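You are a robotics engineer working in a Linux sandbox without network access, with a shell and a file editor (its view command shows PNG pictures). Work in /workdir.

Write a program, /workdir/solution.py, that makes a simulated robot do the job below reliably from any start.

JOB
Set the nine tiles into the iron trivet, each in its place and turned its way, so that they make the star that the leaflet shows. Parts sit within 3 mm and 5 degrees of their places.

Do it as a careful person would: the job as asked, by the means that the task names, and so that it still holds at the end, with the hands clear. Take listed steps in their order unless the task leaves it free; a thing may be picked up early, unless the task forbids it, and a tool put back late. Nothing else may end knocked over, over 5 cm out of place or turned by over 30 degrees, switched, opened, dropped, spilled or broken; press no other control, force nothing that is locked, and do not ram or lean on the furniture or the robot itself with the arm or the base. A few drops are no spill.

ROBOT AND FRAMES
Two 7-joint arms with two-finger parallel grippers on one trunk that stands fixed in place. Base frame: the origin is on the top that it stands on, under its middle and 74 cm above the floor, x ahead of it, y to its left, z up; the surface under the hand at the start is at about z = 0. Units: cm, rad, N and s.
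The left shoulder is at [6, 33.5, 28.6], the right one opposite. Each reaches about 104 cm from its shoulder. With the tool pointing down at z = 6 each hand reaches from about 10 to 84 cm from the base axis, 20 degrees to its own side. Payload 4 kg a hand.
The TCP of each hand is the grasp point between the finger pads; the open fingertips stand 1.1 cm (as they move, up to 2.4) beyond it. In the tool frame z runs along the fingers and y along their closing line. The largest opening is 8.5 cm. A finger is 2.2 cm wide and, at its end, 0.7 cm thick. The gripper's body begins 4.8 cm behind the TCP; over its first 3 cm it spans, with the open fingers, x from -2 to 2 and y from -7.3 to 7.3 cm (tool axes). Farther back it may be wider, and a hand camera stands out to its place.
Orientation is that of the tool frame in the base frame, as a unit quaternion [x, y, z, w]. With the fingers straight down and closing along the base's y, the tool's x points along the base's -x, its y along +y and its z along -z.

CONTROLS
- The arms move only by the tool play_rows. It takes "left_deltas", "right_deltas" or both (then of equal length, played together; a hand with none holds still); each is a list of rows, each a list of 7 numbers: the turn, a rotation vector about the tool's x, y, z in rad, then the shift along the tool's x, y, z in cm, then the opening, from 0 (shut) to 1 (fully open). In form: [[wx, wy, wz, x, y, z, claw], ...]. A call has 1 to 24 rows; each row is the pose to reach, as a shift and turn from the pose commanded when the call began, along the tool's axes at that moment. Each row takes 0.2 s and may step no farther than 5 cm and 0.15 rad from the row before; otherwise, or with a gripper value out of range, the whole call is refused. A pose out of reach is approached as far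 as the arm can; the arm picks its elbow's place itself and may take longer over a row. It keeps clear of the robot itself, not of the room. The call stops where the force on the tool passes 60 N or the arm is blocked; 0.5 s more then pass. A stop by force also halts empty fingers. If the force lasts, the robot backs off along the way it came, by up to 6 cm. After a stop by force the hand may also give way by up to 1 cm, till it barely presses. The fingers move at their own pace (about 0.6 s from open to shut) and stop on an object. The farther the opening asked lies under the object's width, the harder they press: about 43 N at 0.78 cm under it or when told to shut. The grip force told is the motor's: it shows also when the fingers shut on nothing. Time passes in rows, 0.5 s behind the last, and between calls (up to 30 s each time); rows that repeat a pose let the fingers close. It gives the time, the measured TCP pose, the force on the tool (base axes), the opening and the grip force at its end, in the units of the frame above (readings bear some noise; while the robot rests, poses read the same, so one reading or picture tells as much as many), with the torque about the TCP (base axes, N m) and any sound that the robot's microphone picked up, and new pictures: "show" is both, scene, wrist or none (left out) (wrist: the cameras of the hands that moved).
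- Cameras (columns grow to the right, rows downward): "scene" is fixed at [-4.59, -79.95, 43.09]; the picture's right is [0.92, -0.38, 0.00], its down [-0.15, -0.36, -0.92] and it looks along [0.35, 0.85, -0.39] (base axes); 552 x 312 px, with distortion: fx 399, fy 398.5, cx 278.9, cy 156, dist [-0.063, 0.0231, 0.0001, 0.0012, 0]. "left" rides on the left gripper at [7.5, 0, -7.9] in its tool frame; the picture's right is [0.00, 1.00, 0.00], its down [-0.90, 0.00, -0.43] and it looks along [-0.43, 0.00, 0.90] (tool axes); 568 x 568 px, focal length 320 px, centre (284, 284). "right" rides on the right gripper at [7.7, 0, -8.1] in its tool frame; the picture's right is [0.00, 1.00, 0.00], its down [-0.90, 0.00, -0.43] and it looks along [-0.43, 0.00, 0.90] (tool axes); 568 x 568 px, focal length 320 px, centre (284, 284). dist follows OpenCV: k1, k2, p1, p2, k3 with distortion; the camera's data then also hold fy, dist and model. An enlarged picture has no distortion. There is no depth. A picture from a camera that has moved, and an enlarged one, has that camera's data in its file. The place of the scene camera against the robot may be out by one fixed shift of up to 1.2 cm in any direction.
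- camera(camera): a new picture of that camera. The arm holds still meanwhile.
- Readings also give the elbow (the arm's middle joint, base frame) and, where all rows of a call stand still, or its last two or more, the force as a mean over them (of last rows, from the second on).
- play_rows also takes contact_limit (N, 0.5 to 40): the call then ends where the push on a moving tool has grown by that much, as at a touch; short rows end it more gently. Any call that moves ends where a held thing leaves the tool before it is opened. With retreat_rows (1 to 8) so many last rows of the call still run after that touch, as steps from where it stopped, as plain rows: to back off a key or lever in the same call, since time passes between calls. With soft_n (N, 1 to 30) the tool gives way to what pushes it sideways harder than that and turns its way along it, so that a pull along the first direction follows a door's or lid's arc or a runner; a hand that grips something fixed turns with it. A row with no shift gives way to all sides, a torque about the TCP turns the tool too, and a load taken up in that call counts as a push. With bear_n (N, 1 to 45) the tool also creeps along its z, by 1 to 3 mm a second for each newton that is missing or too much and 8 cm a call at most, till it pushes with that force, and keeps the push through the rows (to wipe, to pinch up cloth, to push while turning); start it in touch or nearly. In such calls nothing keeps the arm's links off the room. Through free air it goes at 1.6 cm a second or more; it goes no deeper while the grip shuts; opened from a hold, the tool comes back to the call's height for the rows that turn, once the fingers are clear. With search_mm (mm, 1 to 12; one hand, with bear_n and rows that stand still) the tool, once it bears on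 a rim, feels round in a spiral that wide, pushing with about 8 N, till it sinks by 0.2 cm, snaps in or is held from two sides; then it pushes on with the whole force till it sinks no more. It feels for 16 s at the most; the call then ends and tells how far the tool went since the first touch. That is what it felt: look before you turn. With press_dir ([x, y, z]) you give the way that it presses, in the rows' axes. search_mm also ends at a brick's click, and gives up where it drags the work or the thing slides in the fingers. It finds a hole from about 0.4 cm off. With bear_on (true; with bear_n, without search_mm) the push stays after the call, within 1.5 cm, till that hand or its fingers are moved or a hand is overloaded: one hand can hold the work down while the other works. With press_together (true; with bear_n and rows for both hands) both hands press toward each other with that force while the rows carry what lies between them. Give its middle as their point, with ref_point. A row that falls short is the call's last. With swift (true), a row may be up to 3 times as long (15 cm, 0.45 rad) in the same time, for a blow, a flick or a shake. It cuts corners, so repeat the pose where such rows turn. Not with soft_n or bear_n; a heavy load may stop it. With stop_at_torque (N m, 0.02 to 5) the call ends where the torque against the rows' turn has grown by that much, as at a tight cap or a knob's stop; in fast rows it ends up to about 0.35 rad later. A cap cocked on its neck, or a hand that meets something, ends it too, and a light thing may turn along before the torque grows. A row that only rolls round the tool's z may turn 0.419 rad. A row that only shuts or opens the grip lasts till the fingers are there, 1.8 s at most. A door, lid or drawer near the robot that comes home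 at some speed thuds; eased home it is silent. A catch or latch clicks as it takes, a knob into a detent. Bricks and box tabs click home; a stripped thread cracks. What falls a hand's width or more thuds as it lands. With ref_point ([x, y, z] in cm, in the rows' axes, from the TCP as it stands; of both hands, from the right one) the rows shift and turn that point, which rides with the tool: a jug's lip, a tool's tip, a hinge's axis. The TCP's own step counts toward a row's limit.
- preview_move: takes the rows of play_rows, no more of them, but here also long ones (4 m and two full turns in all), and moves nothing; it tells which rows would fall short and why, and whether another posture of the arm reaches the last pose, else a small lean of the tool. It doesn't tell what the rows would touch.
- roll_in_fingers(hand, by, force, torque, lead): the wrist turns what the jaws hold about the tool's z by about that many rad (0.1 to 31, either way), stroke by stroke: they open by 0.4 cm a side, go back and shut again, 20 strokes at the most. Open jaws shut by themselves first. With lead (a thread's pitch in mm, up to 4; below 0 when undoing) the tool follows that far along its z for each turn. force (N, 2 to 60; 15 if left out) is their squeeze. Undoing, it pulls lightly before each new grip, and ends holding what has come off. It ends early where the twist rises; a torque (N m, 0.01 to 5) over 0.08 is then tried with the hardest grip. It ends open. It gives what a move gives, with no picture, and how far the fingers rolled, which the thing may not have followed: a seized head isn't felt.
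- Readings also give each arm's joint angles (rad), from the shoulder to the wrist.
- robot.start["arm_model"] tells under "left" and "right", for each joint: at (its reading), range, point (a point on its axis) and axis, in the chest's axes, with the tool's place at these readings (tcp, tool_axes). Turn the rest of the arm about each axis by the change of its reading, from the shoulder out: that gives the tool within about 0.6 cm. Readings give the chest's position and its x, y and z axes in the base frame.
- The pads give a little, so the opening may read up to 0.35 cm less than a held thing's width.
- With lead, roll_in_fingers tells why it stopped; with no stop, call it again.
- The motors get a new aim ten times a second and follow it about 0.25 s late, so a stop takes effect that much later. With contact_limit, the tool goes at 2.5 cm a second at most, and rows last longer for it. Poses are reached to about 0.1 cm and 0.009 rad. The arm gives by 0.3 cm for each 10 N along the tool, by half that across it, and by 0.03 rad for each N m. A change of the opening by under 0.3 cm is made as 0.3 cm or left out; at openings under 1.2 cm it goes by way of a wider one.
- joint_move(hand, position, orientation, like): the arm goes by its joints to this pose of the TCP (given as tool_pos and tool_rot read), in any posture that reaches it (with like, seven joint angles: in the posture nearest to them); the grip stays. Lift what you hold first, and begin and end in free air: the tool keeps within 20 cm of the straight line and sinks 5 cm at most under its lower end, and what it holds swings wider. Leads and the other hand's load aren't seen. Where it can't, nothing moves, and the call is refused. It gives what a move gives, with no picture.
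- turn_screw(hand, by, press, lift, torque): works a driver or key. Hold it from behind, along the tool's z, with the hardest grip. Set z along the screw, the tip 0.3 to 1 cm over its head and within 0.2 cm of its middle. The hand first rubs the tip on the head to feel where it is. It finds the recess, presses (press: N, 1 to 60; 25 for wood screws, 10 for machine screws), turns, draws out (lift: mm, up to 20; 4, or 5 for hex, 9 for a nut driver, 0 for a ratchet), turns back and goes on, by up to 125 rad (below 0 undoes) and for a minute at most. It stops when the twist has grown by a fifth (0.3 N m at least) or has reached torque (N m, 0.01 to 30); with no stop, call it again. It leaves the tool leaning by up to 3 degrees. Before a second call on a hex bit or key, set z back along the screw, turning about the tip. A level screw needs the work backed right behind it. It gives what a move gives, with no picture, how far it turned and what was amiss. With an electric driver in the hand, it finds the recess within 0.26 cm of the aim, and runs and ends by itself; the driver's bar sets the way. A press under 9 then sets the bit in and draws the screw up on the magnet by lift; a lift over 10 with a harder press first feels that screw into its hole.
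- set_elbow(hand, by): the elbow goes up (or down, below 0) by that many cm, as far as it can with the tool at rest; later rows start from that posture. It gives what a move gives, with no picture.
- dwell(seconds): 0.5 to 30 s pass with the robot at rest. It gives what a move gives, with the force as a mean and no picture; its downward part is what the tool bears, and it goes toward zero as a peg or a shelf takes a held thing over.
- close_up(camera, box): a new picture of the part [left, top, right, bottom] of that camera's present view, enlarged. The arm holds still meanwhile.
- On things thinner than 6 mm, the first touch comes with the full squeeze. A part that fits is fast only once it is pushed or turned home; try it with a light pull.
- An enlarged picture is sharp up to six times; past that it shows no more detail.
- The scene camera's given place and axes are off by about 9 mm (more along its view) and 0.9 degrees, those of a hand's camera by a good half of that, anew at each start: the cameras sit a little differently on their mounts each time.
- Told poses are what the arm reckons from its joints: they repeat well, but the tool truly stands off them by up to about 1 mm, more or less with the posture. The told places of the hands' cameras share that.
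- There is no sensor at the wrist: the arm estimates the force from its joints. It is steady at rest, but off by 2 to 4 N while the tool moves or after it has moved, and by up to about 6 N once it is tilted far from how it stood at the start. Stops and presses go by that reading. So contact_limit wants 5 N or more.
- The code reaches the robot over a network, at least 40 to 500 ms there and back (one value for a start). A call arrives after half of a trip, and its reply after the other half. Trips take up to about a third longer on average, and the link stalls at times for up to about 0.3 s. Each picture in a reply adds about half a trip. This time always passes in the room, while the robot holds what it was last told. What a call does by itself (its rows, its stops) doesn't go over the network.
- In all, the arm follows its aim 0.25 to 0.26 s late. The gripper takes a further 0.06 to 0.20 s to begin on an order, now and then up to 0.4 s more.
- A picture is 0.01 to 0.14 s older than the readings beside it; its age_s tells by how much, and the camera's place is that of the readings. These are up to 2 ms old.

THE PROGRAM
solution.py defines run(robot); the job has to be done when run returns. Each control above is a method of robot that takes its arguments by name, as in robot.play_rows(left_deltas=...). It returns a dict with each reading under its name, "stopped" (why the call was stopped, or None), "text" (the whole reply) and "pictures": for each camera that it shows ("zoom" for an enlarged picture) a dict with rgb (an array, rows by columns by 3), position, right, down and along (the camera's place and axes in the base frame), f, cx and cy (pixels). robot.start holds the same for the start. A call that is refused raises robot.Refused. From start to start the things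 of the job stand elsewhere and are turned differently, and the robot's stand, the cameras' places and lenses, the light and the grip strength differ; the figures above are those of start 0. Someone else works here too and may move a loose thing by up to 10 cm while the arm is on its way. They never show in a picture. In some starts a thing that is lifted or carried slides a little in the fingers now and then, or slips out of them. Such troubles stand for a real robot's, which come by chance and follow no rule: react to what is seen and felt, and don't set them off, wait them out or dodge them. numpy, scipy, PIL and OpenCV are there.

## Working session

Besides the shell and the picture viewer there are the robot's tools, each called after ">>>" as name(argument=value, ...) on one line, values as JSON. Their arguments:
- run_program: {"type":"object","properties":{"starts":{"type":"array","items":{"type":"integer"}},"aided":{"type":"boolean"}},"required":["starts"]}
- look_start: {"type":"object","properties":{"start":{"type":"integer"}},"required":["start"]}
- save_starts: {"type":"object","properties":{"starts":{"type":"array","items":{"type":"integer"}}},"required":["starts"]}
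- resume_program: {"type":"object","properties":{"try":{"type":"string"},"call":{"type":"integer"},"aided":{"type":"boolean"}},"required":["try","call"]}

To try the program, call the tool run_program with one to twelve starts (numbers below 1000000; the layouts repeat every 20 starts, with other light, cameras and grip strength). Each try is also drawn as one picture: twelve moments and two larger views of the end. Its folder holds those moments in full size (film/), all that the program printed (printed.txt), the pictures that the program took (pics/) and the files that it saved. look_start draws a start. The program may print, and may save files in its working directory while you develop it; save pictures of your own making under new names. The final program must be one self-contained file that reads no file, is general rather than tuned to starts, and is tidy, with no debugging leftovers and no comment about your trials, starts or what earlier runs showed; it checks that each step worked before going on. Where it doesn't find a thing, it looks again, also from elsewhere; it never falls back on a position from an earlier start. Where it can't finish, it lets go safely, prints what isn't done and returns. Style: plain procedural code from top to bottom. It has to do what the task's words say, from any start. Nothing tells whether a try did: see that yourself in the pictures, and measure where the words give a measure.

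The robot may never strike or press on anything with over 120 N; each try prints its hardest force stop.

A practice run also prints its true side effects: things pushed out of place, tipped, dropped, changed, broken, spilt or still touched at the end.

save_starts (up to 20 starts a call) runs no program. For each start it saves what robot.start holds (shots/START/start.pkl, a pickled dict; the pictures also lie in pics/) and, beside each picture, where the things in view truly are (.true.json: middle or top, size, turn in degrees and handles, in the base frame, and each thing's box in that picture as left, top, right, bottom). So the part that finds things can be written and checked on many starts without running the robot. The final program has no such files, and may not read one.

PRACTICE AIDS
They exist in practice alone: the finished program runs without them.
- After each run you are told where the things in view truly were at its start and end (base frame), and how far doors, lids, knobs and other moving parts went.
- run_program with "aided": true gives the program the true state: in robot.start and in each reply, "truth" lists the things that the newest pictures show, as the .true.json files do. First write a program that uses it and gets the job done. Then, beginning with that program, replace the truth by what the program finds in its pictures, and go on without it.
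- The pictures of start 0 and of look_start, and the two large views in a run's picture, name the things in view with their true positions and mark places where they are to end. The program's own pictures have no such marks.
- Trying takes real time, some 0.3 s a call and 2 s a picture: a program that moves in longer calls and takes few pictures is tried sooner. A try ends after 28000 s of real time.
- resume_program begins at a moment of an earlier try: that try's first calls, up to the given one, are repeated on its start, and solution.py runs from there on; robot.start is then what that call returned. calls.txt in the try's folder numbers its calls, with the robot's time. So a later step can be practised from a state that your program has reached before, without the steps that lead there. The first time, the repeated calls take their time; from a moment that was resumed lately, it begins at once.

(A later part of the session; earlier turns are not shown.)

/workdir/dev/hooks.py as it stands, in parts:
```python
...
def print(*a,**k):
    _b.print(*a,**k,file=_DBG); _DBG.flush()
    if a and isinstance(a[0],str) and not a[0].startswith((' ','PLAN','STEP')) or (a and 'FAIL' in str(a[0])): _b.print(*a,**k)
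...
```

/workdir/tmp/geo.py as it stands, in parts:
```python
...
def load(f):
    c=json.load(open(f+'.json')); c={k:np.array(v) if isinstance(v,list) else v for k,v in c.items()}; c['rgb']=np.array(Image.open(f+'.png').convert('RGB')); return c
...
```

>>> run_program(starts=[140,141,142,143,144,145,146,147,148,149,150,151])

```text
start 140: the program ran to its end; ended at 372 s after 189 calls; force stops 0; side effects: none; picture: runs/018_start140/film.png
truly, at the start (base frame, cm): iron trivet middle [26.5, 0.0, 0.9], turned -90.0 degrees; centre tile middle [29.0, -20.4, 1.6], turned -87.0 degrees; star point tile middle [22.0, 29.6, 1.6], turned 4.0 degrees; corner tile middle [28.8, 22.5, 1.6], turned -106.0 degrees; star point tile middle [32.6, 15.1, 1.5], turned 12.0 degrees; corner tile middle [26.9, -36.3, 1.2], turned -170.0 degrees; corner tile middle [36.7, 26.2, 1.6], turned 153.0 degrees; star point tile middle [36.7, -28.8, 1.6], turned 103.0 degrees; corner tile middle [39.3, -18.0, 1.6], turned -86.0 degrees; star trivet leaflet middle [54.0, 0.0, 13.3], turned -90.0 degrees; right tile board middle [29.0, -25.0, 0.4], turned -90.0 degrees; left tile board middle [27.0, 25.0, 0.4], turned -90.0 degrees
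truly, at the end (base frame, cm): iron trivet middle [26.5, 0.0, 0.9], turned -90.0 degrees; centre tile middle [26.5, 0.0, 1.9], turned -90.0 degrees; star point tile middle [19.9, 0.0, 1.9], turned 90.0 degrees; corner tile middle [33.1, 6.6, 1.9], turned 180.0 degrees; star point tile middle [33.1, 0.0, 1.9], turned -90.0 degrees; corner tile middle [20.0, 6.6, 1.9], turned -90.0 degrees; star point tile middle [26.5, -6.7, 1.9], turned 180.0 degrees; corner tile middle [33.2, -6.7, 1.9], turned 90.0 degrees; star point tile middle [26.5, 6.6, 1.9], turned 0.0 degrees; corner tile middle [19.9, -6.6, 1.9], turned 0.0 degrees
  PLAYFAIL travel right  [ 35.11 -23.49   7.28] err [  8.77 -30.02   1.63] F [1.0, 1.1, 0.2] w 3.79 q [0.695, 0.454, 0.496, 2.302, -0.471, 0.471, -0.483] t 107.6 stopped in row 7 (right hand): the held thing left the tool; 
  TRAVELFAIL right approach [ 35.11 -23.49   7.28  -0.    -0.01   2.48] [26.34  6.53  5.65  0.    0.    0.  ] [ 0.69  0.45  0.5   2.3  -0.47  0.47 -0.48]
A red tile slipped out of the fingers and is looked for.
  close_inFAIL view 22 False
All nine tiles sit in the trivet.
cpu 10 views 41

start 141: the program ran to its end; ended at 312 s after 170 calls; force stops 0; side effects: none; picture: runs/018_start141/film.png
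truly, at the start (base frame, cm): iron trivet middle [26.5, 0.0, 0.9], turned -90.0 degrees; centre tile middle [29.0, -20.4, 1.6], turned -87.0 degrees; star point tile middle [22.0, 29.6, 1.6], turned 4.0 degrees; corner tile middle [26.1, 14.8, 1.4], turned 110.0 degrees; star point tile middle [35.9, 26.5, 1.6], turned 84.0 degrees; corner tile middle [22.3, -34.2, 1.6], turned 15.0 degrees; star point tile middle [20.2, -20.4, 1.6], turned -88.0 degrees; corner tile middle [29.5, 34.0, 1.6], turned -115.0 degrees; star point tile middle [36.5, -31.9, 1.6], turned -100.0 degrees; corner tile middle [38.9, -15.3, 1.5], turned 162.0 degrees; star trivet leaflet middle [53.6, -2.0, 13.3], turned -89.0 degrees; right tile board middle [29.0, -25.0, 0.4], turned -90.0 degrees; left tile board middle [27.0, 25.0, 0.4], turned -90.0 degrees
truly, at the end (base frame, cm): iron trivet middle [26.5, 0.0, 0.9], turned -90.0 degrees; centre tile middle [26.5, -0.1, 1.9], turned -90.0 degrees; star point tile middle [19.9, 0.0, 1.9], turned 90.0 degrees; corner tile middle [33.1, -6.6, 1.9], turned 91.0 degrees; star point tile middle [26.5, 6.5, 1.9], turned 0.0 degrees; corner tile middle [19.9, -6.6, 1.9], turned 1.0 degrees; star point tile middle [26.6, -6.7, 1.9], turned -180.0 degrees; corner tile middle [19.9, 6.6, 1.9], turned -90.0 degrees; star point tile middle [33.1, 0.0, 1.9], turned -89.0 degrees; corner tile middle [33.1, 6.6, 1.9], turned -179.0 degrees
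  close_inFAIL view 7 False
A blue tile slipped out of the fingers and is looked for.
All nine tiles sit in the trivet.
cpu 10 views 39

start 142: the program ran to its end; ended at 261 s after 160 calls; force stops 0; side effects: none; picture: runs/018_start142/film.png
truly, at the start (base frame, cm): iron trivet middle [26.5, 0.0, 0.9], turned -90.0 degrees; centre tile middle [41.0, -32.1, 1.6], turned -61.0 degrees; star point tile middle [21.8, 29.3, 1.6], turned 4.0 degrees; corner tile middle [21.9, 20.1, 1.6], turned -93.0 degrees; star point tile middle [32.6, 17.3, 1.6], turned -122.0 degrees; corner tile middle [20.3, -32.1, 1.6], turned -172.0 degrees; corner tile middle [34.3, 25.8, 1.6], turned -88.0 degrees; star point tile middle [32.0, -32.9, 1.6], turned 106.0 degrees; corner tile middle [37.8, -20.4, 1.6], turned 178.0 degrees; star trivet leaflet middle [54.0, 0.0, 13.3], turned -90.0 degrees; left tile board middle [26.9, 24.7, 0.4], turned -90.0 degrees; right tile board middle [29.0, -25.0, 0.4], turned -90.0 degrees
truly, at the end (base frame, cm): iron trivet middle [26.5, 0.0, 0.9], turned -90.0 degrees; centre tile middle [26.4, 0.0, 1.9], turned 0.0 degrees; star point tile middle [19.9, -0.1, 1.9], turned 90.0 degrees; corner tile middle [19.9, 6.6, 1.9], turned -90.0 degrees; star point tile middle [26.4, 6.5, 1.9], turned 0.0 degrees; corner tile middle [20.0, -6.6, 1.9], turned 0.0 degrees; star point tile middle [26.5, -6.6, 1.9], turned -180.0 degrees; corner tile middle [33.1, 6.6, 1.9], turned -180.0 degrees; star point tile middle [33.1, 0.0, 1.9], turned -90.0 degrees; corner tile middle [33.2, -6.6, 1.9], turned 90.0 degrees
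All nine tiles sit in the trivet.
cpu 8 views 35

start 143: the program ran to its end; ended at 290 s after 171 calls; force stops 0; side effects: none; picture: runs/018_start143/film.png
truly, at the start (base frame, cm): iron trivet middle [29.0, 1.4, 0.9], turned -92.0 degrees; centre tile middle [34.0, -30.3, 1.6], turned 174.0 degrees; star point tile middle [21.9, 30.0, 1.6], turned 1.0 degrees; corner tile middle [21.9, 19.1, 1.6], turned 77.0 degrees; star point tile middle [28.6, 27.4, 1.6], turned 72.0 degrees; corner tile middle [25.0, -27.3, 1.6], turned 173.0 degrees; star point tile middle [20.2, -20.4, 1.6], turned -88.0 degrees; corner tile middle [35.8, 27.3, 1.6], turned 167.0 degrees; star point tile middle [42.9, -26.4, 1.4], turned -76.0 degrees; corner tile middle [35.9, -16.2, 1.6], turned -179.0 degrees; star trivet leaflet middle [54.2, -0.7, 13.3], turned -91.0 degrees; right tile board middle [29.0, -25.0, 0.4], turned -90.0 degrees; left tile board middle [26.7, 25.1, 0.4], turned -93.0 degrees
truly, at the end (base frame, cm): iron trivet middle [29.0, 1.4, 0.9], turned -92.0 degrees; centre tile middle [28.9, 1.4, 1.9], turned -92.0 degrees; star point tile middle [22.4, 1.6, 1.9], turned 88.0 degrees; corner tile middle [35.4, -5.4, 1.9], turned 88.0 degrees; star point tile middle [29.2, 8.0, 1.9], turned -1.0 degrees; corner tile middle [22.2, -4.9, 1.9], turned -2.0 degrees; star point tile middle [35.6, 1.2, 1.9], turned -92.0 degrees; corner tile middle [22.6, 8.2, 1.9], turned -92.0 degrees; star point tile middle [28.8, -5.2, 1.9], turned 178.0 degrees; corner tile middle [35.7, 7.8, 1.9], turned 178.0 degrees
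  PLAYFAIL pick_up right  [ 43.48 -26.58   6.78] err [ 0.    0.02 -0.03] F [-0.5, 1.1, -1.4] w 3.83 q [-0.087, 0.691, -0.243, 1.81, 0.038, 0.897, 1.669] t 136.4 stopped in row 4 (right hand): the held thing left the tool; 
A red tile slipped out of the fingers and is looked for.
All nine tiles sit in the trivet.
cpu 9 views 37

start 144: the program ran to its end; ended at 327 s after 171 calls; force stops 0; side effects: none; picture: runs/018_start144/film.png
truly, at the start (base frame, cm): iron trivet middle [26.5, 0.0, 0.9], turned -90.0 degrees; centre tile middle [31.0, -28.4, 1.6], turned 1.0 degrees; star point tile middle [22.0, 29.6, 1.6], turned 4.0 degrees; corner tile middle [22.4, 17.7, 1.6], turned 68.0 degrees; star point tile middle [30.5, 22.0, 1.6], turned 40.0 degrees; corner tile middle [21.5, -36.4, 1.2], turned -175.0 degrees; star point tile middle [20.2, -20.4, 1.6], turned -88.0 degrees; corner tile middle [35.4, 30.4, 1.6], turned -55.0 degrees; star point tile middle [38.8, -27.0, 1.6], turned -92.0 degrees; corner tile middle [34.4, -17.2, 1.6], turned -91.0 degrees; star trivet leaflet middle [52.6, 8.0, 13.3], turned -91.0 degrees; left tile board middle [27.0, 25.0, 0.4], turned -90.0 degrees; right tile board middle [29.0, -25.0, 0.4], turned -90.0 degrees
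truly, at the end (base frame, cm): iron trivet middle [26.5, 0.0, 0.9], turned -90.0 degrees; centre tile middle [26.5, 0.0, 1.9], turned 90.0 degrees; star point tile middle [19.9, 0.1, 1.9], turned 90.0 degrees; corner tile middle [33.2, -6.6, 1.9], turned 90.0 degrees; star point tile middle [26.4, 6.6, 1.9], turned 0.0 degrees; corner tile middle [19.9, -6.6, 1.9], turned 0.0 degrees; star point tile middle [26.6, -6.6, 1.9], turned 180.0 degrees; corner tile middle [19.9, 6.6, 1.9], turned -90.0 degrees; star point tile middle [33.1, 0.1, 1.9], turned -90.0 degrees; corner tile middle [33.1, 6.6, 1.9], turned -180.0 degrees
  find_trivetFAIL view 4 None
  find_trivetFAIL view 5 None
  TRAVELFAIL right look_at [ 71.96 -29.64  16.99  -0.     0.     0.79] [ 67.67 -17.46  28.     0.     0.    -0.39] [ 0.15  0.99  0.33  0.72 -0.27  1.46 -2.29]
  TRAVELFAIL right look_at [ 71.96 -29.64  16.99  -0.     0.     0.79] [ 67.67 -17.46  28.     0.     0.    -0.39] [ 0.15  0.99  0.33  0.72 -0.27  1.46 -2.29]
  TRAVELFAIL right look_at [ 71.96 -29.64  16.99  -0.     0.     0.79] [ 58.73 -24.27  34.     0.     0.     0.79] [ 0.15  0.99  0.33  0.72 -0.27  1.46 -2.29]
  TRAVELFAIL right look_at [ 71.96 -29.64  16.99  -0.     0.     0.79] [ 59.31 -24.66  34.     0.     0.     1.18] [ 0.15  0.99  0.33  0.72 -0.27  1.46 -2.29]
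  TRAVELFAIL right look_at [ 71.96 -29.64  16.99  -0.     0.     0.79] [ 60.   -24.8   34.     0.     0.     1.57] [ 0.15  0.99  0.33  0.72 -0.27  1.46 -2.29]
  TRAVELFAIL right look_at [ 71.96 -29.64  16.99  -0.     0.     0.79] [ 60.69 -24.66  34.     0.     0.     1.96] [ 0.15  0.99  0.33  0.72 -0.27  1.46 -2.29]
  TRAVELFAIL right look_at [ 71.96 -29.64  16.99  -0.     0.     0.79] [ 61.27 -24.27  34.     0.     0.     2.36] [ 0.15  0.99  0.33  0.72 -0.27  1.46 -2.29]
  TRAVELFAIL right look_at [ 71.96 -29.64  16.99  -0.     0.     0.79] [ 61.66 -23.69  34.     0.     0.     2.75] [ 0.15  0.99  0.33  0.72 -0.27  1.46 -2.29]
All nine tiles sit in the trivet.
cpu 10 views 39

start 145: the program ran to its end; ended at 304 s after 255 calls; force stops 0; side effects: none; picture: runs/018_start145/film.png
truly, at the start (base frame, cm): iron trivet middle [27.9, 1.6, 0.9], turned -90.0 degrees; centre tile middle [29.0, -20.4, 1.6], turned -87.0 degrees; star point tile middle [20.9, 29.8, 1.6], turned 4.0 degrees; corner tile middle [20.8, 20.6, 1.6], turned -93.0 degrees; star point tile middle [31.7, 24.8, 1.6], turned 101.0 degrees; corner tile middle [20.3, -27.4, 1.6], turned -85.0 degrees; star point tile middle [29.9, -29.0, 1.6], turned -64.0 degrees; corner tile middle [34.9, 34.1, 1.6], turned -42.0 degrees; star point tile middle [38.9, -16.4, 1.6], turned 10.0 degrees; corner tile middle [42.3, -28.1, 1.5], turned -2.0 degrees; star trivet leaflet middle [54.1, -0.4, 13.3], turned -91.0 degrees; right tile board middle [29.0, -25.0, 0.4], turned -90.0 degrees; left tile board middle [25.8, 25.2, 0.4], turned -90.0 degrees
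truly, at the end (base frame, cm): iron trivet middle [27.9, 1.6, 0.9], turned -90.0 degrees; centre tile middle [27.9, 1.5, 1.9], turned -90.0 degrees; star point tile middle [21.4, 1.5, 1.9], turned 90.0 degrees; corner tile middle [20.8, 20.6, 1.6], turned -93.0 degrees; star point tile middle [27.9, 8.1, 1.9], turned 0.0 degrees; corner tile middle [20.3, -27.4, 1.6], turned -85.0 degrees; star point tile middle [34.5, 1.6, 1.9], turned -90.0 degrees; corner tile middle [34.4, 8.2, 1.9], turned -180.0 degrees; star point tile middle [28.0, -5.1, 1.9], turned -180.0 degrees; corner tile middle [42.3, -28.1, 1.5], turned -2.0 degrees; left tile board middle [25.8, 25.2, 0.4], turned -90.0 degrees; star trivet leaflet middle [54.1, -0.4, 13.3], turned -91.0 degrees; right tile board middle [29.0, -25.0, 0.4], turned -90.0 degrees
.19]
  close_inFAIL view 84 False
  TRAVELFAIL left park [34.49  8.18  7.75 -0.01 -0.   -3.14] [40.38 57.16 33.    0.    0.   -2.54] [ 0.52  0.54 -0.26  2.05 -2.91 -0.58  2.19]
  close_inFAIL view 85 False
  TRAVELFAIL left park [34.49  8.18  7.75 -0.01 -0.   -3.14] [40.38 57.16 33.    0.    0.   -2.54] [ 0.52  0.54 -0.26  2.05 -2.91 -0.58  2.19]
  close_inFAIL view 86 False
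  TRAVELFAIL left park [34.49  8.18  7.75 -0.01 -0.   -3.14] [40.38 57.16 33.    0.    0.   -2.54] [ 0.52  0.54 -0.26  2.05 -2.91 -0.58  2.19]
  close_inFAIL view 87 False
  TRAVELFAIL left park [34.49  8.18  7.75 -0.01 -0.   -3.14] [40.38 57.16 33.    0.    0.   -2.54] [ 0.52  0.54 -0.26  2.05 -2.91 -0.58  2.19]
  close_inFAIL view 88 False
  TRAVELFAIL left park [34.49  8.18  7.75 -0.01 -0.   -3.14] [40.38 57.16 33.    0.    0.   -2.54] [ 0.52  0.54 -0.26  2.05 -2.91 -0.58  2.19]
  close_inFAIL view 89 False
  TRAVELFAIL left park [34.49  8.18  7.75 -0.01 -0.   -3.14] [40.38 57.16 33.    0.    0.   -2.54] [ 0.52  0.54 -0.26  2.05 -2.91 -0.58  2.19]
  close_inFAIL view 90 False
  TRAVELFAIL left park [34.49  8.18  7.75 -0.01 -0.   -3.14] [40.38 57.16 33.    0.    0.   -2.54] [ 0.52  0.54 -0.26  2.05 -2.91 -0.58  2.19]
  close_inFAIL view 91 False
  TRAVELFAIL left park [34.49  8.18  7.75 -0.01 -0.   -3.14] [40.38 57.16 33.    0.    0.   -2.54] [ 0.52  0.54 -0.26  2.05 -2.91 -0.58  2.19]
  close_inFAIL view 92 False
  TRAVELFAIL left park [34.49  8.18  7.75 -0.01 -0.   -3.14] [40.38 57.16 33.    0.    0.   -2.54] [ 0.52  0.54 -0.26  2.05 -2.91 -0.58  2.19]
  close_inFAIL view 93 False
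  TRAVELFAIL left park [34.49  8.18  7.75 -0.01 -0.   -3.14] [40.38 57.16 33.    0.    0.   -2.54] [ 0.52  0.54 -0.26  2.05 -2.91 -0.58  2.19]
  close_inFAIL view 94 False
  TRAVELFAIL left park [34.49  8.18  7.75 -0.01 -0.   -3.14] [40.38 57.16 33.    0.    0.   -2.54] [ 0.52  0.54 -0.26  2.05 -2.91 -0.58  2.19]
  close_inFAIL view 95 False
  TRAVELFAIL left park [34.49  8.18  7.75 -0.01 -0.   -3.14] [40.38 57.16 33.    0.    0.   -2.54] [ 0.52  0.54 -0.26  2.05 -2.91 -0.58  2.19]
  close_inFAIL view 96 False
  TRAVELFAIL left park [34.49  8.18  7.75 -0.01 -0.   -3.14] [40.38 57.16 33.    0.    0.   -2.54] [ 0.52  0.54 -0.26  2.05 -2.91 -0.58  2.19]
  close_inFAIL view 97 False
Not finished: the tiles don't stay in their pockets. Tiles not set: 3.
  TRAVELFAIL left park [34.49  8.18  7.75 -0.01 -0.   -3.14] [40.38 57.16 33.    0.    0.   -2.54] [ 0.52  0.54 -0.26  2.05 -2.91 -0.58  2.19]
cpu 40 views 98

start 146: the program ran to its end; ended at 326 s after 183 calls; force stops 0; side effects: none; picture: runs/018_start146/film.png
truly, at the start (base frame, cm): iron trivet middle [29.5, 1.7, 0.9], turned -86.0 degrees; centre tile middle [39.0, -22.0, 1.6], turned -73.0 degrees; star point tile middle [22.0, 29.6, 1.6], turned 4.0 degrees; corner tile middle [35.0, 17.3, 1.6], turned -177.0 degrees; star point tile middle [28.9, 25.1, 1.6], turned -15.0 degrees; corner tile middle [23.8, -35.1, 1.4], turned 135.0 degrees; star point tile middle [20.2, -20.4, 1.6], turned -88.0 degrees; corner tile middle [31.9, 35.2, 1.4], turned -162.0 degrees; star point tile middle [33.6, -29.6, 1.6], turned -177.0 degrees; corner tile middle [40.9, -32.7, 1.6], turned -103.0 degrees; star trivet leaflet middle [53.5, 0.7, 13.3], turned -90.0 degrees; left tile board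 middle [27.0, 25.0, 0.4], turned -90.0 degrees; right tile board middle [29.0, -25.0, 0.4], turned -90.0 degrees
truly, at the end (base frame, cm): iron trivet middle [29.5, 1.7, 0.9], turned -86.0 degrees; centre tile middle [29.5, 1.7, 1.9], turned 5.0 degrees; star point tile middle [22.9, 1.2, 1.9], turned 95.0 degrees; corner tile middle [35.6, 8.7, 1.9], turned -176.0 degrees; star point tile middle [29.0, 8.3, 1.9], turned 4.0 degrees; corner tile middle [23.4, -5.4, 1.9], turned 4.0 degrees; star point tile middle [30.0, -4.9, 1.9], turned -176.0 degrees; corner tile middle [36.6, -4.4, 1.9], turned 94.0 degrees; star point tile middle [36.0, 2.1, 1.9], turned -85.0 degrees; corner tile middle [22.4, 7.8, 1.9], turned -86.0 degrees
  PLAYFAIL put_in right guarded [36.22  2.31  4.41] err [0.05 0.07 0.55] F [-3.0, -0.5, 0.3] w 4.79 q [0.41, 0.86, -0.733, 1.765, 0.77, 0.826, 1.705] t 97.2 stopped in row 4 (right hand): the force on the tool changed 
  PLAYFAIL put_in right guarded [35.7   2.27  4.44] err [-0.04  0.03  0.58] F [-2.3, -0.7, -0.2] w 4.79 q [0.4, 0.862, -0.745, 1.768, 0.756, 0.827, 1.714] t 102.8 stopped in row 4 (right hand): the force on the tool changed 
  PLAYFAIL put_in right guarded [36.03  2.47  4.41] err [ 0.11 -0.01  0.55] F [-2.2, 0.6, 1.2] w 4.79 q [0.403, 0.862, -0.74, 1.766, 0.764, 0.82, 1.71] t 108.3 stopped in row 4 (right hand): the force on the tool changed 
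  PLAYFAIL put_in left guarded [22.81  1.97  4.58] err [0.03 0.04 0.45] F [-0.6, 2.3, 0.3] w 4.79 q [0.644, 0.567, -0.403, 2.388, -1.408, -0.077, -1.19] t 185.9 stopped in row 4 (left hand): the force on the tool changed  
  close_inFAIL view 30 False
All nine tiles sit in the trivet.
cpu 9 views 42

start 147: the program ran to its end; ended at 266 s after 152 calls; force stops 0; side effects: none; picture: runs/018_start147/film.png
truly, at the start (base frame, cm): iron trivet middle [26.5, 0.0, 0.9], turned -90.0 degrees; centre tile middle [29.5, -21.8, 1.6], turned -87.0 degrees; star point tile middle [22.0, 29.6, 1.6], turned 4.0 degrees; star point tile middle [31.2, 15.3, 1.5], turned -116.0 degrees; corner tile middle [27.3, -29.9, 1.6], turned -86.0 degrees; star point tile middle [38.8, -26.1, 1.6], turned 2.0 degrees; corner tile middle [34.7, 32.4, 1.6], turned 61.0 degrees; star point tile middle [38.1, -18.5, 1.6], turned -104.0 degrees; corner tile middle [42.8, -35.1, 1.5], turned -78.0 degrees; star trivet leaflet middle [54.0, 0.0, 13.3], turned -90.0 degrees; right tile board middle [29.4, -26.4, 0.4], turned -90.0 degrees; left tile board middle [27.0, 25.0, 0.4], turned -90.0 degrees
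truly, at the end (base frame, cm): iron trivet middle [26.5, 0.0, 0.9], turned -90.0 degrees; centre tile middle [26.5, 0.0, 1.9], turned -90.0 degrees; star point tile middle [20.0, 0.1, 1.9], turned 90.0 degrees; corner tile middle [19.9, 6.6, 1.9], turned -90.0 degrees; star point tile middle [33.1, 0.0, 1.9], turned -90.0 degrees; corner tile middle [19.9, -6.6, 1.9], turned 0.0 degrees; star point tile middle [26.6, -6.6, 1.9], turned -180.0 degrees; corner tile middle [33.2, -6.6, 1.9], turned 90.0 degrees; star point tile middle [26.6, 6.6, 1.9], turned 0.0 degrees; corner tile middle [33.1, 6.6, 1.9], turned -180.0 degrees
All nine tiles sit in the trivet.
cpu 8 views 35

start 148: the program ran to its end; ended at 321 s after 163 calls; force stops 0; side effects: none; picture: runs/018_start148/film.png
truly, at the start (base frame, cm): iron trivet middle [31.5, -5.0, 0.9], turned -90.0 degrees; centre tile middle [34.0, -25.4, 1.6], turned -87.0 degrees; star point tile middle [27.0, 24.6, 1.6], turned 4.0 degrees; corner tile middle [27.1, 12.4, 1.6], turned -114.0 degrees; star point tile middle [39.4, 12.3, 1.6], turned 7.0 degrees; corner tile middle [30.8, -34.9, 1.6], turned -89.0 degrees; star point tile middle [25.2, -25.4, 1.6], turned -88.0 degrees; corner tile middle [39.5, 28.2, 1.6], turned -179.0 degrees; star point tile middle [41.7, -22.7, 1.6], turned 175.0 degrees; corner tile middle [47.5, -37.6, 1.5], turned -22.0 degrees; left tile board middle [32.0, 20.0, 0.4], turned -90.0 degrees; star trivet leaflet middle [59.0, -5.0, 13.3], turned -90.0 degrees; right tile board middle [34.0, -30.0, 0.4], turned -90.0 degrees
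truly, at the end (base frame, cm): iron trivet middle [31.5, -5.0, 0.9], turned -90.0 degrees; centre tile middle [31.5, -5.0, 1.9], turned -90.0 degrees; star point tile middle [31.4, -11.7, 1.9], turned -180.0 degrees; corner tile middle [38.1, -11.7, 1.9], turned 90.0 degrees; star point tile middle [31.5, 1.6, 1.9], turned 0.0 degrees; corner tile middle [24.9, 1.6, 1.9], turned -91.0 degrees; star point tile middle [24.8, -5.1, 1.9], turned 90.0 degrees; corner tile middle [38.1, 1.6, 1.9], turned -180.0 degrees; star point tile middle [38.1, -5.0, 1.9], turned -90.0 degrees; corner tile middle [24.9, -11.6, 1.9], turned 0.0 degrees; right tile board middle [34.0, -30.0, 0.4], turned -90.0 degrees
  close_inFAIL view 27 False
All nine tiles sit in the trivet.
cpu 9 views 36

start 149: the program ran to its end; ended at 304 s after 185 calls; force stops 0; side effects: none; picture: runs/018_start149/film.png
truly, at the start (base frame, cm): iron trivet middle [26.5, 0.0, 0.9], turned -90.0 degrees; centre tile middle [29.0, -20.4, 1.6], turned -87.0 degrees; star point tile middle [22.9, 30.6, 1.6], turned 26.0 degrees; corner tile middle [22.9, 17.4, 1.6], turned -57.0 degrees; star point tile middle [34.9, 16.1, 1.6], turned -48.0 degrees; corner tile middle [25.6, -33.4, 1.6], turned 171.0 degrees; star point tile middle [41.6, -29.3, 1.6], turned -180.0 degrees; corner tile middle [33.1, 32.3, 1.6], turned 108.0 degrees; star point tile middle [35.5, -26.9, 1.6], turned 0.0 degrees; corner tile middle [37.8, -20.4, 1.6], turned 178.0 degrees; star trivet leaflet middle [53.8, 1.0, 13.3], turned -90.0 degrees; left tile board middle [27.0, 25.0, 0.4], turned -90.0 degrees; right tile board middle [29.0, -25.0, 0.4], turned -90.0 degrees
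truly, at the end (base frame, cm): iron trivet middle [26.5, 0.0, 0.9], turned -90.0 degrees; centre tile middle [26.5, 0.0, 1.9], turned -90.0 degrees; star point tile middle [19.9, 0.0, 1.9], turned 90.0 degrees; corner tile middle [33.1, -6.6, 1.9], turned 90.0 degrees; star point tile middle [26.5, -6.7, 1.9], turned 180.0 degrees; corner tile middle [19.9, -6.6, 1.9], turned 0.0 degrees; star point tile middle [33.0, 0.0, 1.9], turned -90.0 degrees; corner tile middle [19.9, 6.5, 1.9], turned -90.0 degrees; star point tile middle [26.5, 6.6, 1.9], turned 0.0 degrees; corner tile middle [33.1, 6.5, 1.9], turned 180.0 degrees
  PLAYFAIL travel right  [22.86 17.45  7.02] err [-10.15  24.14   1.37] F [0.4, -0.9, 0.8] w 3.8 q [1.271, 0.775, 0.042, 1.513, -0.037, 0.853, 0.923] t 193.8 stopped in row 1 (right hand): the held thing left the tool; 
  TRAVELFAIL right approach [22.86 17.45  7.02  0.   -0.   -1.  ] [33.01 -6.69  5.65  0.    0.    1.57] [ 1.27  0.78  0.04  1.51 -0.04  0.85  0.92]
A blue tile slipped out of the fingers and is looked for.
  PLAYFAIL travel left  [25.86 18.1   7.19] err [ 6.01 11.61  1.54] F [-0.2, 0.0, 0.5] w 3.8 q [0.344, 0.394, -0.375, 2.443, 0.417, 0.361, 0.504] t 237.0 stopped in row 18 (left hand): the held thing left the tool; 
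  TRAVELFAIL left approach [25.86 18.1   7.19  0.    0.    1.55] [19.85  6.49  5.65  0.    0.    0.  ] [ 0.34  0.39 -0.38  2.44  0.42  0.36  0.5 ]
A blue tile slipped out of the fingers and is looked for.
All nine tiles sit in the trivet.
cpu 10 views 41

start 150: the program ran to its end; ended at 254 s after 155 calls; force stops 0; side effects: none; picture: runs/018_start150/film.png
truly, at the start (base frame, cm): iron trivet middle [37.1, -18.4, 0.9], turned -45.0 degrees; centre tile middle [52.6, -32.8, 1.6], turned -42.0 degrees; star point tile middle [12.3, -2.4, 1.6], turned 49.0 degrees; corner tile middle [21.6, -8.7, 1.6], turned 72.0 degrees; star point tile middle [32.3, -0.6, 1.5], turned -77.0 degrees; corner tile middle [57.8, -46.2, 1.6], turned -1.0 degrees; star point tile middle [67.6, -31.1, 1.6], turned 36.0 degrees; corner tile middle [21.1, 10.9, 1.4], turned -6.0 degrees; star point tile middle [65.9, -40.6, 1.4], turned 49.0 degrees; corner tile middle [57.6, -22.7, 1.6], turned -127.0 degrees; star trivet leaflet middle [55.8, -0.7, 13.3], turned -45.0 degrees; right tile board middle [55.9, -36.0, 0.4], turned -45.0 degrees; left tile board middle [19.1, -2.1, 0.4], turned -45.0 degrees
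truly, at the end (base frame, cm): iron trivet middle [37.1, -18.4, 0.9], turned -45.0 degrees; centre tile middle [37.1, -18.5, 1.9], turned 44.0 degrees; star point tile middle [32.5, -13.7, 1.9], turned 45.0 degrees; corner tile middle [46.4, -18.4, 1.9], turned 135.0 degrees; star point tile middle [41.8, -13.8, 1.9], turned -45.0 degrees; corner tile middle [27.8, -18.3, 1.9], turned -46.0 degrees; star point tile middle [41.8, -23.1, 1.9], turned -136.0 degrees; corner tile middle [37.1, -9.1, 1.9], turned -136.0 degrees; star point tile middle [32.4, -23.1, 1.9], turned 134.0 degrees; corner tile middle [37.0, -27.7, 1.9], turned 45.0 degrees; right tile board middle [55.9, -36.0, 0.4], turned -45.0 degrees
  find_leafletFAIL view 5 None
All nine tiles sit in the trivet.
cpu 14 views 38

start 151: the program ran to its end; ended at 271 s after 157 calls; force stops 0; side effects: none; picture: runs/018_start151/film.png
truly, at the start (base frame, cm): iron trivet middle [26.5, 0.0, 0.9], turned -90.0 degrees; centre tile middle [29.0, -20.4, 1.6], turned -87.0 degrees; star point tile middle [21.9, 30.4, 1.6], turned 2.0 degrees; corner tile middle [23.9, 18.0, 1.6], turned 60.0 degrees; star point tile middle [37.2, 22.9, 1.4], turned -168.0 degrees; corner tile middle [24.0, -41.6, 0.8], turned -24.0 degrees; star point tile middle [20.2, -20.4, 1.6], turned -88.0 degrees; corner tile middle [34.1, 35.6, 1.4], turned -101.0 degrees; star point tile middle [37.8, -31.2, 1.6], turned -167.0 degrees; corner tile middle [39.4, -18.5, 1.6], turned 160.0 degrees; star trivet leaflet middle [54.4, -0.3, 13.3], turned -89.0 degrees; right tile board middle [29.0, -25.0, 0.4], turned -90.0 degrees; left tile board middle [26.7, 25.6, 0.4], turned -92.0 degrees
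truly, at the end (base frame, cm): iron trivet middle [26.5, 0.0, 0.9], turned -90.0 degrees; centre tile middle [26.5, 0.0, 1.9], turned -90.0 degrees; star point tile middle [19.9, 0.0, 1.9], turned 90.0 degrees; corner tile middle [33.1, -6.6, 1.9], turned 90.0 degrees; star point tile middle [26.5, -6.6, 1.9], turned -180.0 degrees; corner tile middle [19.9, -6.6, 1.9], turned 0.0 degrees; star point tile middle [26.5, 6.6, 1.9], turned 0.0 degrees; corner tile middle [33.1, 6.6, 1.9], turned 180.0 degrees; star point tile middle [33.0, 0.0, 1.9], turned -90.0 degrees; corner tile middle [19.9, 6.7, 1.9], turned -90.0 degrees
All nine tiles sit in the trivet.
cpu 8 views 36
```

```bash
cd /workdir/runs; head -125 018_start145/dbg.txt | tail -62 | cut -c1-210; echo; head -45 018_start144/dbg.txt | cut -c1-200
```

```text
  pick_up view 15 
  view 16 left ['line_up', 'put_in'] t 130.6 [28.02 -5.07  5.65  0.    0.    3.14] tiles 5 done 3
  fit_held_tile view 16 (array([0.05, 0.01, 0.07]), array([0.21, 0.15, 0.17]))
  track_trivet view 16 (array([ 0.03, -0.05,  0.02]), np.float64(0.1))
  play put_in left guarded [27.96 -5.1   3.98] err [-0.01 -0.01  0.12] F [0.3, 0.7, 3.2] w 4.79 q [1.162, 0.688, 0.176, 1.876, -0.204, 0.595, -0.862] t 133.2  
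  view 17 left ['carry', 'set_tiles'] t 135.5 [28.02 -5.14  7.81 -0.    0.   -3.14] tiles 5 done 3
  track_trivet view 17 (array([0.02, 0.  , 0.01]), np.float64(0.0))
  is_seated view 17 (0, -1) True
PLAN (-1, 0) red [20.99 29.87  2.12] tilt 0 left q 0 lean -0.3 6.6 cost 7.3 cpu 0.1
  view 18 left ['close_in', 'w'] t 139.6 [21.59 29.95  6.97 -0.02  0.3  -3.08] tiles 5 done 4
  close_in view 18 (array([20.82, 29.85,  2.22]), np.float64(0.0))
  play pick_up left guarded [21.45 29.86  3.69] err [ 0.01 -0.02 -0.01] F [-1.4, -0.3, 2.0] w 6.65 q [0.188, 0.545, 0.112, 2.506, -0.246, 0.405, 0.108] t 142.3  
  pick_up view 18 
  view 19 left ['line_up', 'put_in'] t 149.4 [21.43  2.09  5.96 -0.3   0.   -1.57] tiles 4 done 4
  fit_held_tile view 19 (array([-0.  ,  0.02,  0.01]), array([ 0.21, -1.34,  0.02]))
  track_trivet view 19 (array([-0.03,  0.03,  0.05]), np.float64(-0.3))
  play put_in left guarded [21.38  2.02  4.09] err [ 0.03 -0.11  0.01] F [-1.5, -3.1, -1.1] w 4.79 q [0.988, 0.536, 0.024, 2.426, -1.878, 0.175, -0.675] t 152.0  
  view 20 left ['carry', 'set_tiles'] t 154.8 [21.32  2.14  8.05 -0.28 -0.01 -1.57] tiles 4 done 4
  track_trivet view 20 (array([ 0.01, -0.01,  0.04]), np.float64(0.0))
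  is_seated view 20 (-1, 0) True
  elbow left [ 0.41  0.52 -0.74  2.38 -2.04 -0.23 -0.53] -> [ 0.63  0.45 -0.44  2.39 -2.79 -0.12  0.22] dt 3.0 moved [0.05 0.  ] None
PLAN (1, 1) blue [34.95 34.14  2.25] tilt 0 left q 0 lean 0 6.6 cost 5.3 cpu 0.1
  view 21 left ['close_in', 'w'] t 161.2 [34.99 34.18  6.91 -0.   -0.   -0.74] tiles 4 done 5
  close_in view 21 (array([34.94, 34.14,  2.33]), np.float64(0.0))
  play pick_up left guarded [34.95 34.16  3.54] err [ 0.01  0.02 -0.04] F [0.1, 0.2, -0.4] w 6.65 q [-0.278, 0.553, -0.309, 2.36, -2.555, -0.291, 0.185] t 163.9  
  pick_up view 21 
  view 22 left ['line_up', 'put_in'] t 172.0 [34.55  8.11  5.72  0.   -0.    3.14] tiles 3 done 5
  fit_held_tile view 22 (array([-0.03,  0.03, -0.03]), array([0.17, 0.03, 0.23]))
  track_trivet view 22 (array([-0.08,  0.03,  0.02]), np.float64(0.3))
  play put_in left guarded [34.52  8.23  3.88] err [0.01 0.02 0.02] F [0.3, 0.0, -0.5] w 4.79 q [0.082, 0.862, -0.953, 2.066, -2.096, -0.792, 1.44] t 174.7  
  view 23 left ['carry', 'set_tiles'] t 177.0 [34.53  8.24  7.8  -0.01 -0.   -3.14] tiles 3 done 5
  track_trivet view 23 (array([0.02, 0.01, 0.01]), np.float64(0.1))
  is_seated view 23 (1, 1) True
  elbow left [ 0.03  0.8  -1.04  2.04 -2.21 -0.87  1.52] -> [ 0.52  0.54 -0.26  2.05 -2.91 -0.58  2.2 ] dt 2.7 moved [0.09 0.  ] None
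PLAN (1, -1) blue [ 42.57 -28.09   2.22] tilt 17 right q 0 lean 0 6.6 cost 6.2 cpu 0.3
  TRAVELFAIL left park [34.49  8.18  7.75 -0.01 -0.   -3.14] [40.38 57.16 33.    0.    0.   -2.54] [ 0.52  0.54 -0.26  2.05 -2.91 -0.58  2.2 ]
  view 24 right ['close_in', 'w'] t 185.3 [ 42.97 -28.03   6.71   0.01   0.3   -1.59] tiles 3 done 6
  close_inFAIL view 24 False
PLAN (1, -1) blue [ 42.51 -28.13   2.23] tilt 18 right q 0 lean 0 6.6 cost 5.6 cpu 0.3
  TRAVELFAIL left park [34.49  8.18  7.75 -0.01 -0.   -3.14] [40.38 57.16 33.    0.    0.   -2.54] [ 0.52  0.54 -0.26  2.05 -2.91 -0.58  2.19]
  view 25 right ['close_in', 'w'] t 186.8 [ 42.98 -28.15   6.77   0.     0.31  -1.59] tiles 3 done 6
  close_inFAIL view 25 False
PLAN (1, -1) blue [ 42.51 -28.11   2.24] tilt 18 right q 0 lean 0 6.6 cost 5.6 cpu 0.3
  TRAVELFAIL left park [34.49  8.18  7.75 -0.01 -0.   -3.14] [40.38 57.16 33.    0.    0.   -2.54] [ 0.52  0.54 -0.26  2.05 -2.91 -0.58  2.19]
  view 26 right ['close_in', 'w'] t 188.5 [ 42.93 -28.1    6.77  -0.     0.32  -1.59] tiles 3 done 6
  close_inFAIL view 26 False
PLAN (1, -1) blue [ 42.51 -28.15   2.24] tilt 18 right q 0 lean 0 6.6 cost 5.5 cpu 0.3
  TRAVELFAIL left park [34.49  8.18  7.75 -0.01 -0.   -3.14] [40.38 57.16 33.    0.    0.   -2.54] [ 0.52  0.54 -0.26  2.05 -2.91 -0.58  2.19]
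  view 27 right ['close_in', 'w'] t 190.1 [ 42.87 -28.12   6.79   0.     0.31  -1.59] tiles 3 done 6
  close_inFAIL view 27 False
PLAN (1, -1) blue [ 42.48 -28.15   2.22] tilt 18 right q 0 lean 0 6.6 cost 5.5 cpu 0.3
  TRAVELFAIL left park [34.49  8.18  7.75 -0.01 -0.   -3.14] [40.38 57.16 33.    0.    0.   -2.54] [ 0.52  0.54 -0.26  2.05 -2.91 -0.58  2.19]
  view 28 right ['close_in', 'w'] t 191.6 [ 42.85 -28.21   6.8    0.     0.31  -1.59] tiles 3 done 6
  close_inFAIL view 28 False
PLAN (1, -1) blue [ 42.51 -28.15   2.23] tilt 18 right q 0 lean 0 6.6 cost 5.6 cpu 0.3
  TRAVELFAIL left park [34.49  8.18  7.75 -0.01 -0.   -3.14] [40.38 57.16 33.    0.    0.   -2.54] [ 0.52  0.54 -0.26  2.05 -2.91 -0.58  2.19]
  view 29 right ['close_in', 'w'] t 193.2 [ 42.92 -28.16   6.78  -0.     0.32  -1.59] tiles 3 done 6
  close_inFAIL view 29 False
PLAN (1, -1) blue [ 42.5  -28.11   2.23] tilt 18 right q 0 lean 0 6.6 cost 5.5 cpu 0.3
  TRAVELFAIL left park [34.49  8.18  7.75 -0.01 -0.   -3.14] [40.38 57.16 33.    0.    0.   -2.54] [ 0.52  0.54 -0.26  2.05 -2.91 -0.58  2.19]
  view 30 right ['close_in', 'w'] t 194.8 [ 42.91 -28.17   6.81   0.     0.31  -1.58] tiles 3 done 6
  close_inFAIL view 30 False

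  view 0 left ['find_layout', 'get_bearings'] t 4.2 [39.98 15.   43.01  0.    0.08  0.  ] tiles 0 done 0
  view 1 right ['find_layout', 'get_bearings'] t 6.9 [ 39.98 -15.02  42.99   0.     0.08   0.  ] tiles 0 done 0
  find_trivet view 1 (array([ 79.31, -22.28,  -1.1 ]), np.float64(1.9))
  find_leaflet view 1 (array([43.92,  7.75]), np.float64(-0.2))
  find_trivet view 1 (array([26.48,  0.2 ,  0.89]), np.float64(0.3))
  elbow right [-0.25  0.41 -1.18  1.19  0.33  1.82  2.31] -> [-0.06  0.31 -0.77  1.19  0.17  1.79  2.48] dt 2.6 moved [0.02 0.01] None
  view 2 left ['look_at', 'calibrate'] t 22.6 [25.94  1.72 16.95 -0.   -0.    1.96] tiles 0 done 0
  find_trivet view 2 (array([26.44, -0.57,  0.51]), np.float64(0.5))
  view 3 left ['look_at', 'calibrate'] t 27.9 [28.07 -0.57 17.03  0.   -0.    0.  ] tiles 0 done 0
  find_trivet view 3 (array([25.98,  0.26,  0.5 ]), np.float64(0.5))
  fit_mount view 3 (array([-0.29,  0.4 ,  0.71]), array([ 0.39, -0.08,  0.71]), array([26.49, -0.  ]), np.float64(-0.2))
  find_trivet view 3 (array([ 79.31, -22.28,  -1.1 ]), np.float64(1.9))
  elbow left [ 0.4   0.53 -0.84  1.84  0.47  0.98  1.69] -> [ 0.59  0.44 -0.54  1.85  0.28  0.92  1.87] dt 2.5 moved [0.05 0.  ] None
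  view 4 right ['look_at', 'calibrate'] t 43.2 [ 71.92 -29.58  16.95  -0.     0.01   0.78] tiles 0 done 0
  find_trivetFAIL view 4 None
  view 5 right ['look_at', 'find_trivet_again'] t 45.4 [ 71.99 -29.67  16.95  -0.     0.01   0.78] tiles 0 done 0
  find_trivetFAIL view 5 None
  TRAVELFAIL right look_at [ 71.96 -29.64  16.99  -0.     0.     0.79] [ 67.67 -17.46  28.     0.     0.    -0.39] [ 0.15  0.99  0.33  0.72 -0.27  1.46 -2.29]
  TRAVELFAIL right look_at [ 71.96 -29.64  16.99  -0.     0.     0.79] [ 67.67 -17.46  28.     0.     0.    -0.39] [ 0.15  0.99  0.33  0.72 -0.27  1.46 -2.29]
  TRAVELFAIL right look_at [ 71.96 -29.64  16.99  -0.     0.     0.79] [ 58.73 -24.27  34.     0.     0.     0.79] [ 0.15  0.99  0.33  0.72 -0.27  1.46 -2.29]
  TRAVELFAIL right look_at [ 71.96 -29.64  16.99  -0.     0.     0.79] [ 59.31 -24.66  34.     0.     0.     1.18] [ 0.15  0.99  0.33  0.72 -0.27  1.46 -2.29]
  TRAVELFAIL right look_at [ 71.96 -29.64  16.99  -0.     0.     0.79] [ 60.   -24.8   34.     0.     0.     1.57] [ 0.15  0.99  0.33  0.72 -0.27  1.46 -2.29]
  TRAVELFAIL right look_at [ 71.96 -29.64  16.99  -0.     0.     0.79] [ 60.69 -24.66  34.     0.     0.     1.96] [ 0.15  0.99  0.33  0.72 -0.27  1.46 -2.29]
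  TRAVELFAIL right look_at [ 71.96 -29.64  16.99  -0.     0.     0.79] [ 61.27 -24.27  34.     0.     0.     2.36] [ 0.15  0.99  0.33  0.72 -0.27  1.46 -2.29]
  TRAVELFAIL right look_at [ 71.96 -29.64  16.99  -0.     0.     0.79] [ 61.66 -23.69  34.     0.     0.     2.75] [ 0.15  0.99  0.33  0.72 -0.27  1.46 -2.29]
  view 6 left ['look_at', 'find_trivet_again'] t 56.5 [60.05  7.68 33.79  0.   -0.   -1.58] tiles 0 done 0
  find_trivet view 6 (array([26.53,  0.21,  0.23]), np.float64(-0.4))
  view 7 right ['look_at', 'calibrate'] t 66.2 [25.84 -1.28 16.89  0.    0.   -1.96] tiles 0 done 0
  find_trivet view 7 (array([25.76, -0.91, -0.74]), np.float64(0.1))
  elbow right [ 0.52  0.41 -0.66  1.94  0.32  0.9  -0.15] -> [ 0.62  0.38 -0.51  1.94  0.24  0.88 -0.07] dt 2.0 moved [0.02 0.  ] None
  view 8 right ['look_at', 'calibrate'] t 73.0 [27.39 -0.92 17.01  0.    0.    0.  ] tiles 0 done 0
  find_trivet view 8 (array([27.54, -0.33, -0.71]), np.float64(0.3))
  fit_mount view 8 (array([ 0.2 , -0.61, -1.11]), array([0.13, 0.23, 0.01]), array([26.46, -0.03]), np.float64(0.3))
  find_leaflet view 8 (array([42.92,  8.11]), np.float64(-0.7))
  elbow right [ 0.29  0.55 -0.99  1.9   0.55  0.99  1.61] -> [ 0.59  0.41 -0.52  1.9   0.25  0.9   1.91] dt 3.6 moved [0.03 0.  ] None
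  view 9 right ['look_at', 'search_tiles'] t 81.7 [ 33.17 -20.45  20.13  -0.     0.    -2.35] tiles 8 done 0
PLAN (0, 0) yellow [ 30.97 -28.65   2.12] tilt 4 right q 0 lean 0 6.6 cost 5.2 cpu 0.1
  view 10 right ['close_in', 'w'] t 85.2 [ 31.02 -28.84   6.87   0.06   0.02   3.14] tiles 9 done 0
  close_in view 10 (array([ 30.94, -28.39,   2.29]), np.float64(0.0))
  play pick_up right guarded [ 30.92 -28.47   3.62] err [-0.02 -0.08  0.08] F [-0.1, 0.4, 1.0] w 6.6 q [0.265, 0.497, 0.11, 2.478, -0.269, 0.178, 0.106] t 88.2  
  pick_up view 10 
  view 11 right ['line_up', 'put_in'] t 95.2 [26.34 -0.02  5.66  0.    0.   -1.57] tiles 8 done 0
  fit_held_tile view 11 (array([-0.04, -0.  ,  0.04]), array([ 0.3 , -0.45, -0.31]))
  track_trivet view 11 (array([ 0.04, -0.02,  0.01]), np.float64(0.0))
  play put_in right guarded [26.41 -0.05  3.93] err [-0.08 -0.04  0.05] F [-0.5, 0.2, 0.2] w 4.8 q [0.908, 0.627, -0.152, 2.051, 0.209, 0.473, 0.358] t 98.1  
```

```bash
cd /workdir/runs; grep -A26 "PLAN (1, 0)" 018_start146/dbg.txt | cut -c1-190; grep -A16 "PLAN (-1, 0)" 018_start146/dbg.txt | cut -c1-190; grep fit_mount 018_start146/dbg.txt; cd ../dev; python - <<'EOF'
import pickle,numpy as np
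np.set_printoptions(precision=2,suppress=True)
L=pickle.load(open('/workdir/runs/018_start145/log.pkl','rb')); print(L[0]['job']['arms']['left']['range'])
EOF
```

```text
PLAN (1, 0) red [ 33.66 -29.71   2.24] tilt 0 right q 0 lean 0 6.6 cost 5.2 cpu 0.1
  view 9 right ['close_in', 'w'] t 78.0 [ 33.81 -29.66   6.79   0.     0.    -1.51] tiles 8 done 1
  close_in view 9 (array([ 33.52, -29.54,   2.37]), np.float64(0.0))
  play pick_up right guarded [ 33.64 -29.54   3.61] err [ 0.12  0.   -0.01] F [-1.0, 0.7, 0.4] w 6.65 q [-0.072, 0.536, -0.248, 2.389, 0.496, 0.262, 1.002] t 81.2  
  pick_up view 9 
  view 10 right ['line_up', 'put_in'] t 88.6 [36.05  2.23  5.63  0.   -0.01  0.08] tiles 7 done 1
  fit_held_tile view 10 (array([ 0.04, -0.04, -0.02]), array([-0.  , -0.14,  0.09]))
  track_trivet view 10 (array([-0.07, -0.  , -0.03]), np.float64(0.1))
  play put_in right guarded [36.    2.27  4.31] err [ 0.03 -0.    0.46] F [-4.2, -2.8, 8.5] w 4.79 q [0.408, 0.859, -0.733, 1.775, 0.77, 0.815, 1.7] t 91.7  
  view 11 right ['line_up', 'put_in'] t 93.8 [35.99  2.25  5.55 -0.    0.01  0.08] tiles 7 done 1
  fit_held_tile view 11 (array([-0.02,  0.05, -0.04]), array([ 0.07, -0.01, -0.09]))
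  track_trivet view 11 (array([-0.01,  0.01, -0.03]), np.float64(-0.0))
  PLAYFAIL put_in right guarded [36.22  2.31  4.41] err [0.05 0.07 0.55] F [-3.0, -0.5, 0.3] w 4.79 q [0.41, 0.86, -0.733, 1.765, 0.77, 0.826, 1.705] t 97.2 stopped in row 4 (right hand): th
  view 12 right ['line_up', 'put_in'] t 99.3 [35.89  2.22  5.59  0.    0.01  0.09] tiles 7 done 1
  fit_held_tile view 12 (array([ 0.01, -0.01,  0.01]), array([-0.07, -0.15, -0.04]))
  track_trivet view 12 (array([-0.  ,  0.02, -0.01]), np.float64(0.0))
  PLAYFAIL put_in right guarded [35.7   2.27  4.44] err [-0.04  0.03  0.58] F [-2.3, -0.7, -0.2] w 4.79 q [0.4, 0.862, -0.745, 1.768, 0.756, 0.827, 1.714] t 102.8 stopped in row 4 (right han
  view 13 right ['line_up', 'put_in'] t 104.8 [35.96  2.25  5.53 -0.    0.    0.08] tiles 7 done 1
  fit_held_tile view 13 (array([-0.01,  0.  , -0.02]), array([0.07, 0.02, 0.07]))
  track_trivet view 13 (array([-0.  ,  0.  , -0.03]), np.float64(0.1))
  PLAYFAIL put_in right guarded [36.03  2.47  4.41] err [ 0.11 -0.01  0.55] F [-2.2, 0.6, 1.2] w 4.79 q [0.403, 0.862, -0.74, 1.766, 0.764, 0.82, 1.71] t 108.3 stopped in row 4 (right hand):
  view 14 right ['line_up', 'put_in'] t 110.3 [35.91  2.28  5.59 -0.   -0.    0.08] tiles 7 done 1
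  fit_held_tile view 14 (array([ 0.01, -0.04,  0.  ]), array([ 0.2 ,  0.1 , -0.03]))
  track_trivet view 14 (array([ 0.02, -0.02, -0.03]), np.float64(-0.0))
  play put_in right guarded [35.96  2.11  3.89] err [-0.02  0.06  0.02] F [-0.5, 2.4, -0.1] w 4.79 q [0.403, 0.869, -0.733, 1.775, 0.77, 0.812, 1.707] t 113.5  
  view 15 right ['carry', 'set_tiles'] t 116.3 [35.97  2.01  7.82 -0.   -0.    0.08] tiles 7 done 1
  track_trivet view 15 (array([ 0.05,  0.  , -0.06]), np.float64(-0.3))
PLAN (-1, 0) red [21.91 29.69  2.26] tilt 0 left q 0 lean -0.3 6.6 cost 7.3 cpu 0.1
  view 22 left ['close_in', 'w'] t 172.1 [22.53 29.75  7.18 -0.02  0.3  -3.08] tiles 5 done 4
  close_in view 22 (array([21.94, 29.57,  2.24]), np.float64(0.0))
  play pick_up left guarded [22.59 29.59  3.75] err [ 0.03 -0.02  0.03] F [-4.0, 0.2, -2.5] w 6.65 q [0.22, 0.548, 0.15, 2.471, -0.279, 0.442, 0.131] t 175.3  
  pick_up view 22 
  view 23 left ['line_up', 'put_in'] t 182.7 [23.01  1.86  5.93 -0.3  -0.03 -1.5 ] tiles 4 done 4
  fit_held_tile view 23 (array([-0.02, -0.  ,  0.12]), array([ 0.34, -1.67,  0.35]))
  track_trivet view 23 (array([-0.08,  0.02,  0.03]), np.float64(-0.5))
  PLAYFAIL put_in left guarded [22.81  1.97  4.58] err [0.03 0.04 0.45] F [-0.6, 2.3, 0.3] w 4.79 q [0.644, 0.567, -0.403, 2.388, -1.408, -0.077, -1.19] t 185.9 stopped in row 4 (left hand):
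  view 24 left ['line_up', 'put_in'] t 188.3 [22.81  1.94  6.   -0.27 -0.03 -1.5 ] tiles 4 done 4
  fit_held_tile view 24 (array([-0.04,  0.01, -0.01]), array([0.38, 1.34, 0.1 ]))
  track_trivet view 24 (array([-0.01, -0.01,  0.01]), np.float64(-0.0))
  play put_in left guarded [22.77  1.74  4.15] err [ 0.   -0.04  0.04] F [0.6, -0.4, -1.0] w 4.79 q [0.489, 0.646, -0.625, 2.405, -1.21, -0.236, -1.381] t 191.8  
  view 25 left ['carry', 'set_tiles'] t 195.1 [22.79  1.68  8.05 -0.29 -0.04 -1.5 ] tiles 4 done 4
  track_trivet view 25 (array([-0.02,  0.02,  0.02]), np.float64(0.3))
  is_seated view 25 (-1, 0) True
PLAN (1, 1) blue [34.94 17.29  2.3 ] tilt 0 left q 0 lean 0 6.6 cost 5.1 cpu 0.1
  fit_mount view 3 (array([-0.26,  0.28,  0.22]), array([-0.56, -0.06, -0.2 ]), array([29.44,  1.74]), np.float64(4.0))
  fit_mount view 5 (array([0.18, 0.3 , 0.67]), array([-0.36, -0.21, -0.02]), array([29.38,  1.61]), np.float64(4.6))
[[-3.05433, 3.05433], [-2.19911, 2.19911], [-3.05433, 3.05433], [0.03491, 2.53073], [-3.05433, 3.05433], [-2.04204, 2.04204], [-3.05433, 3.05433]]
```

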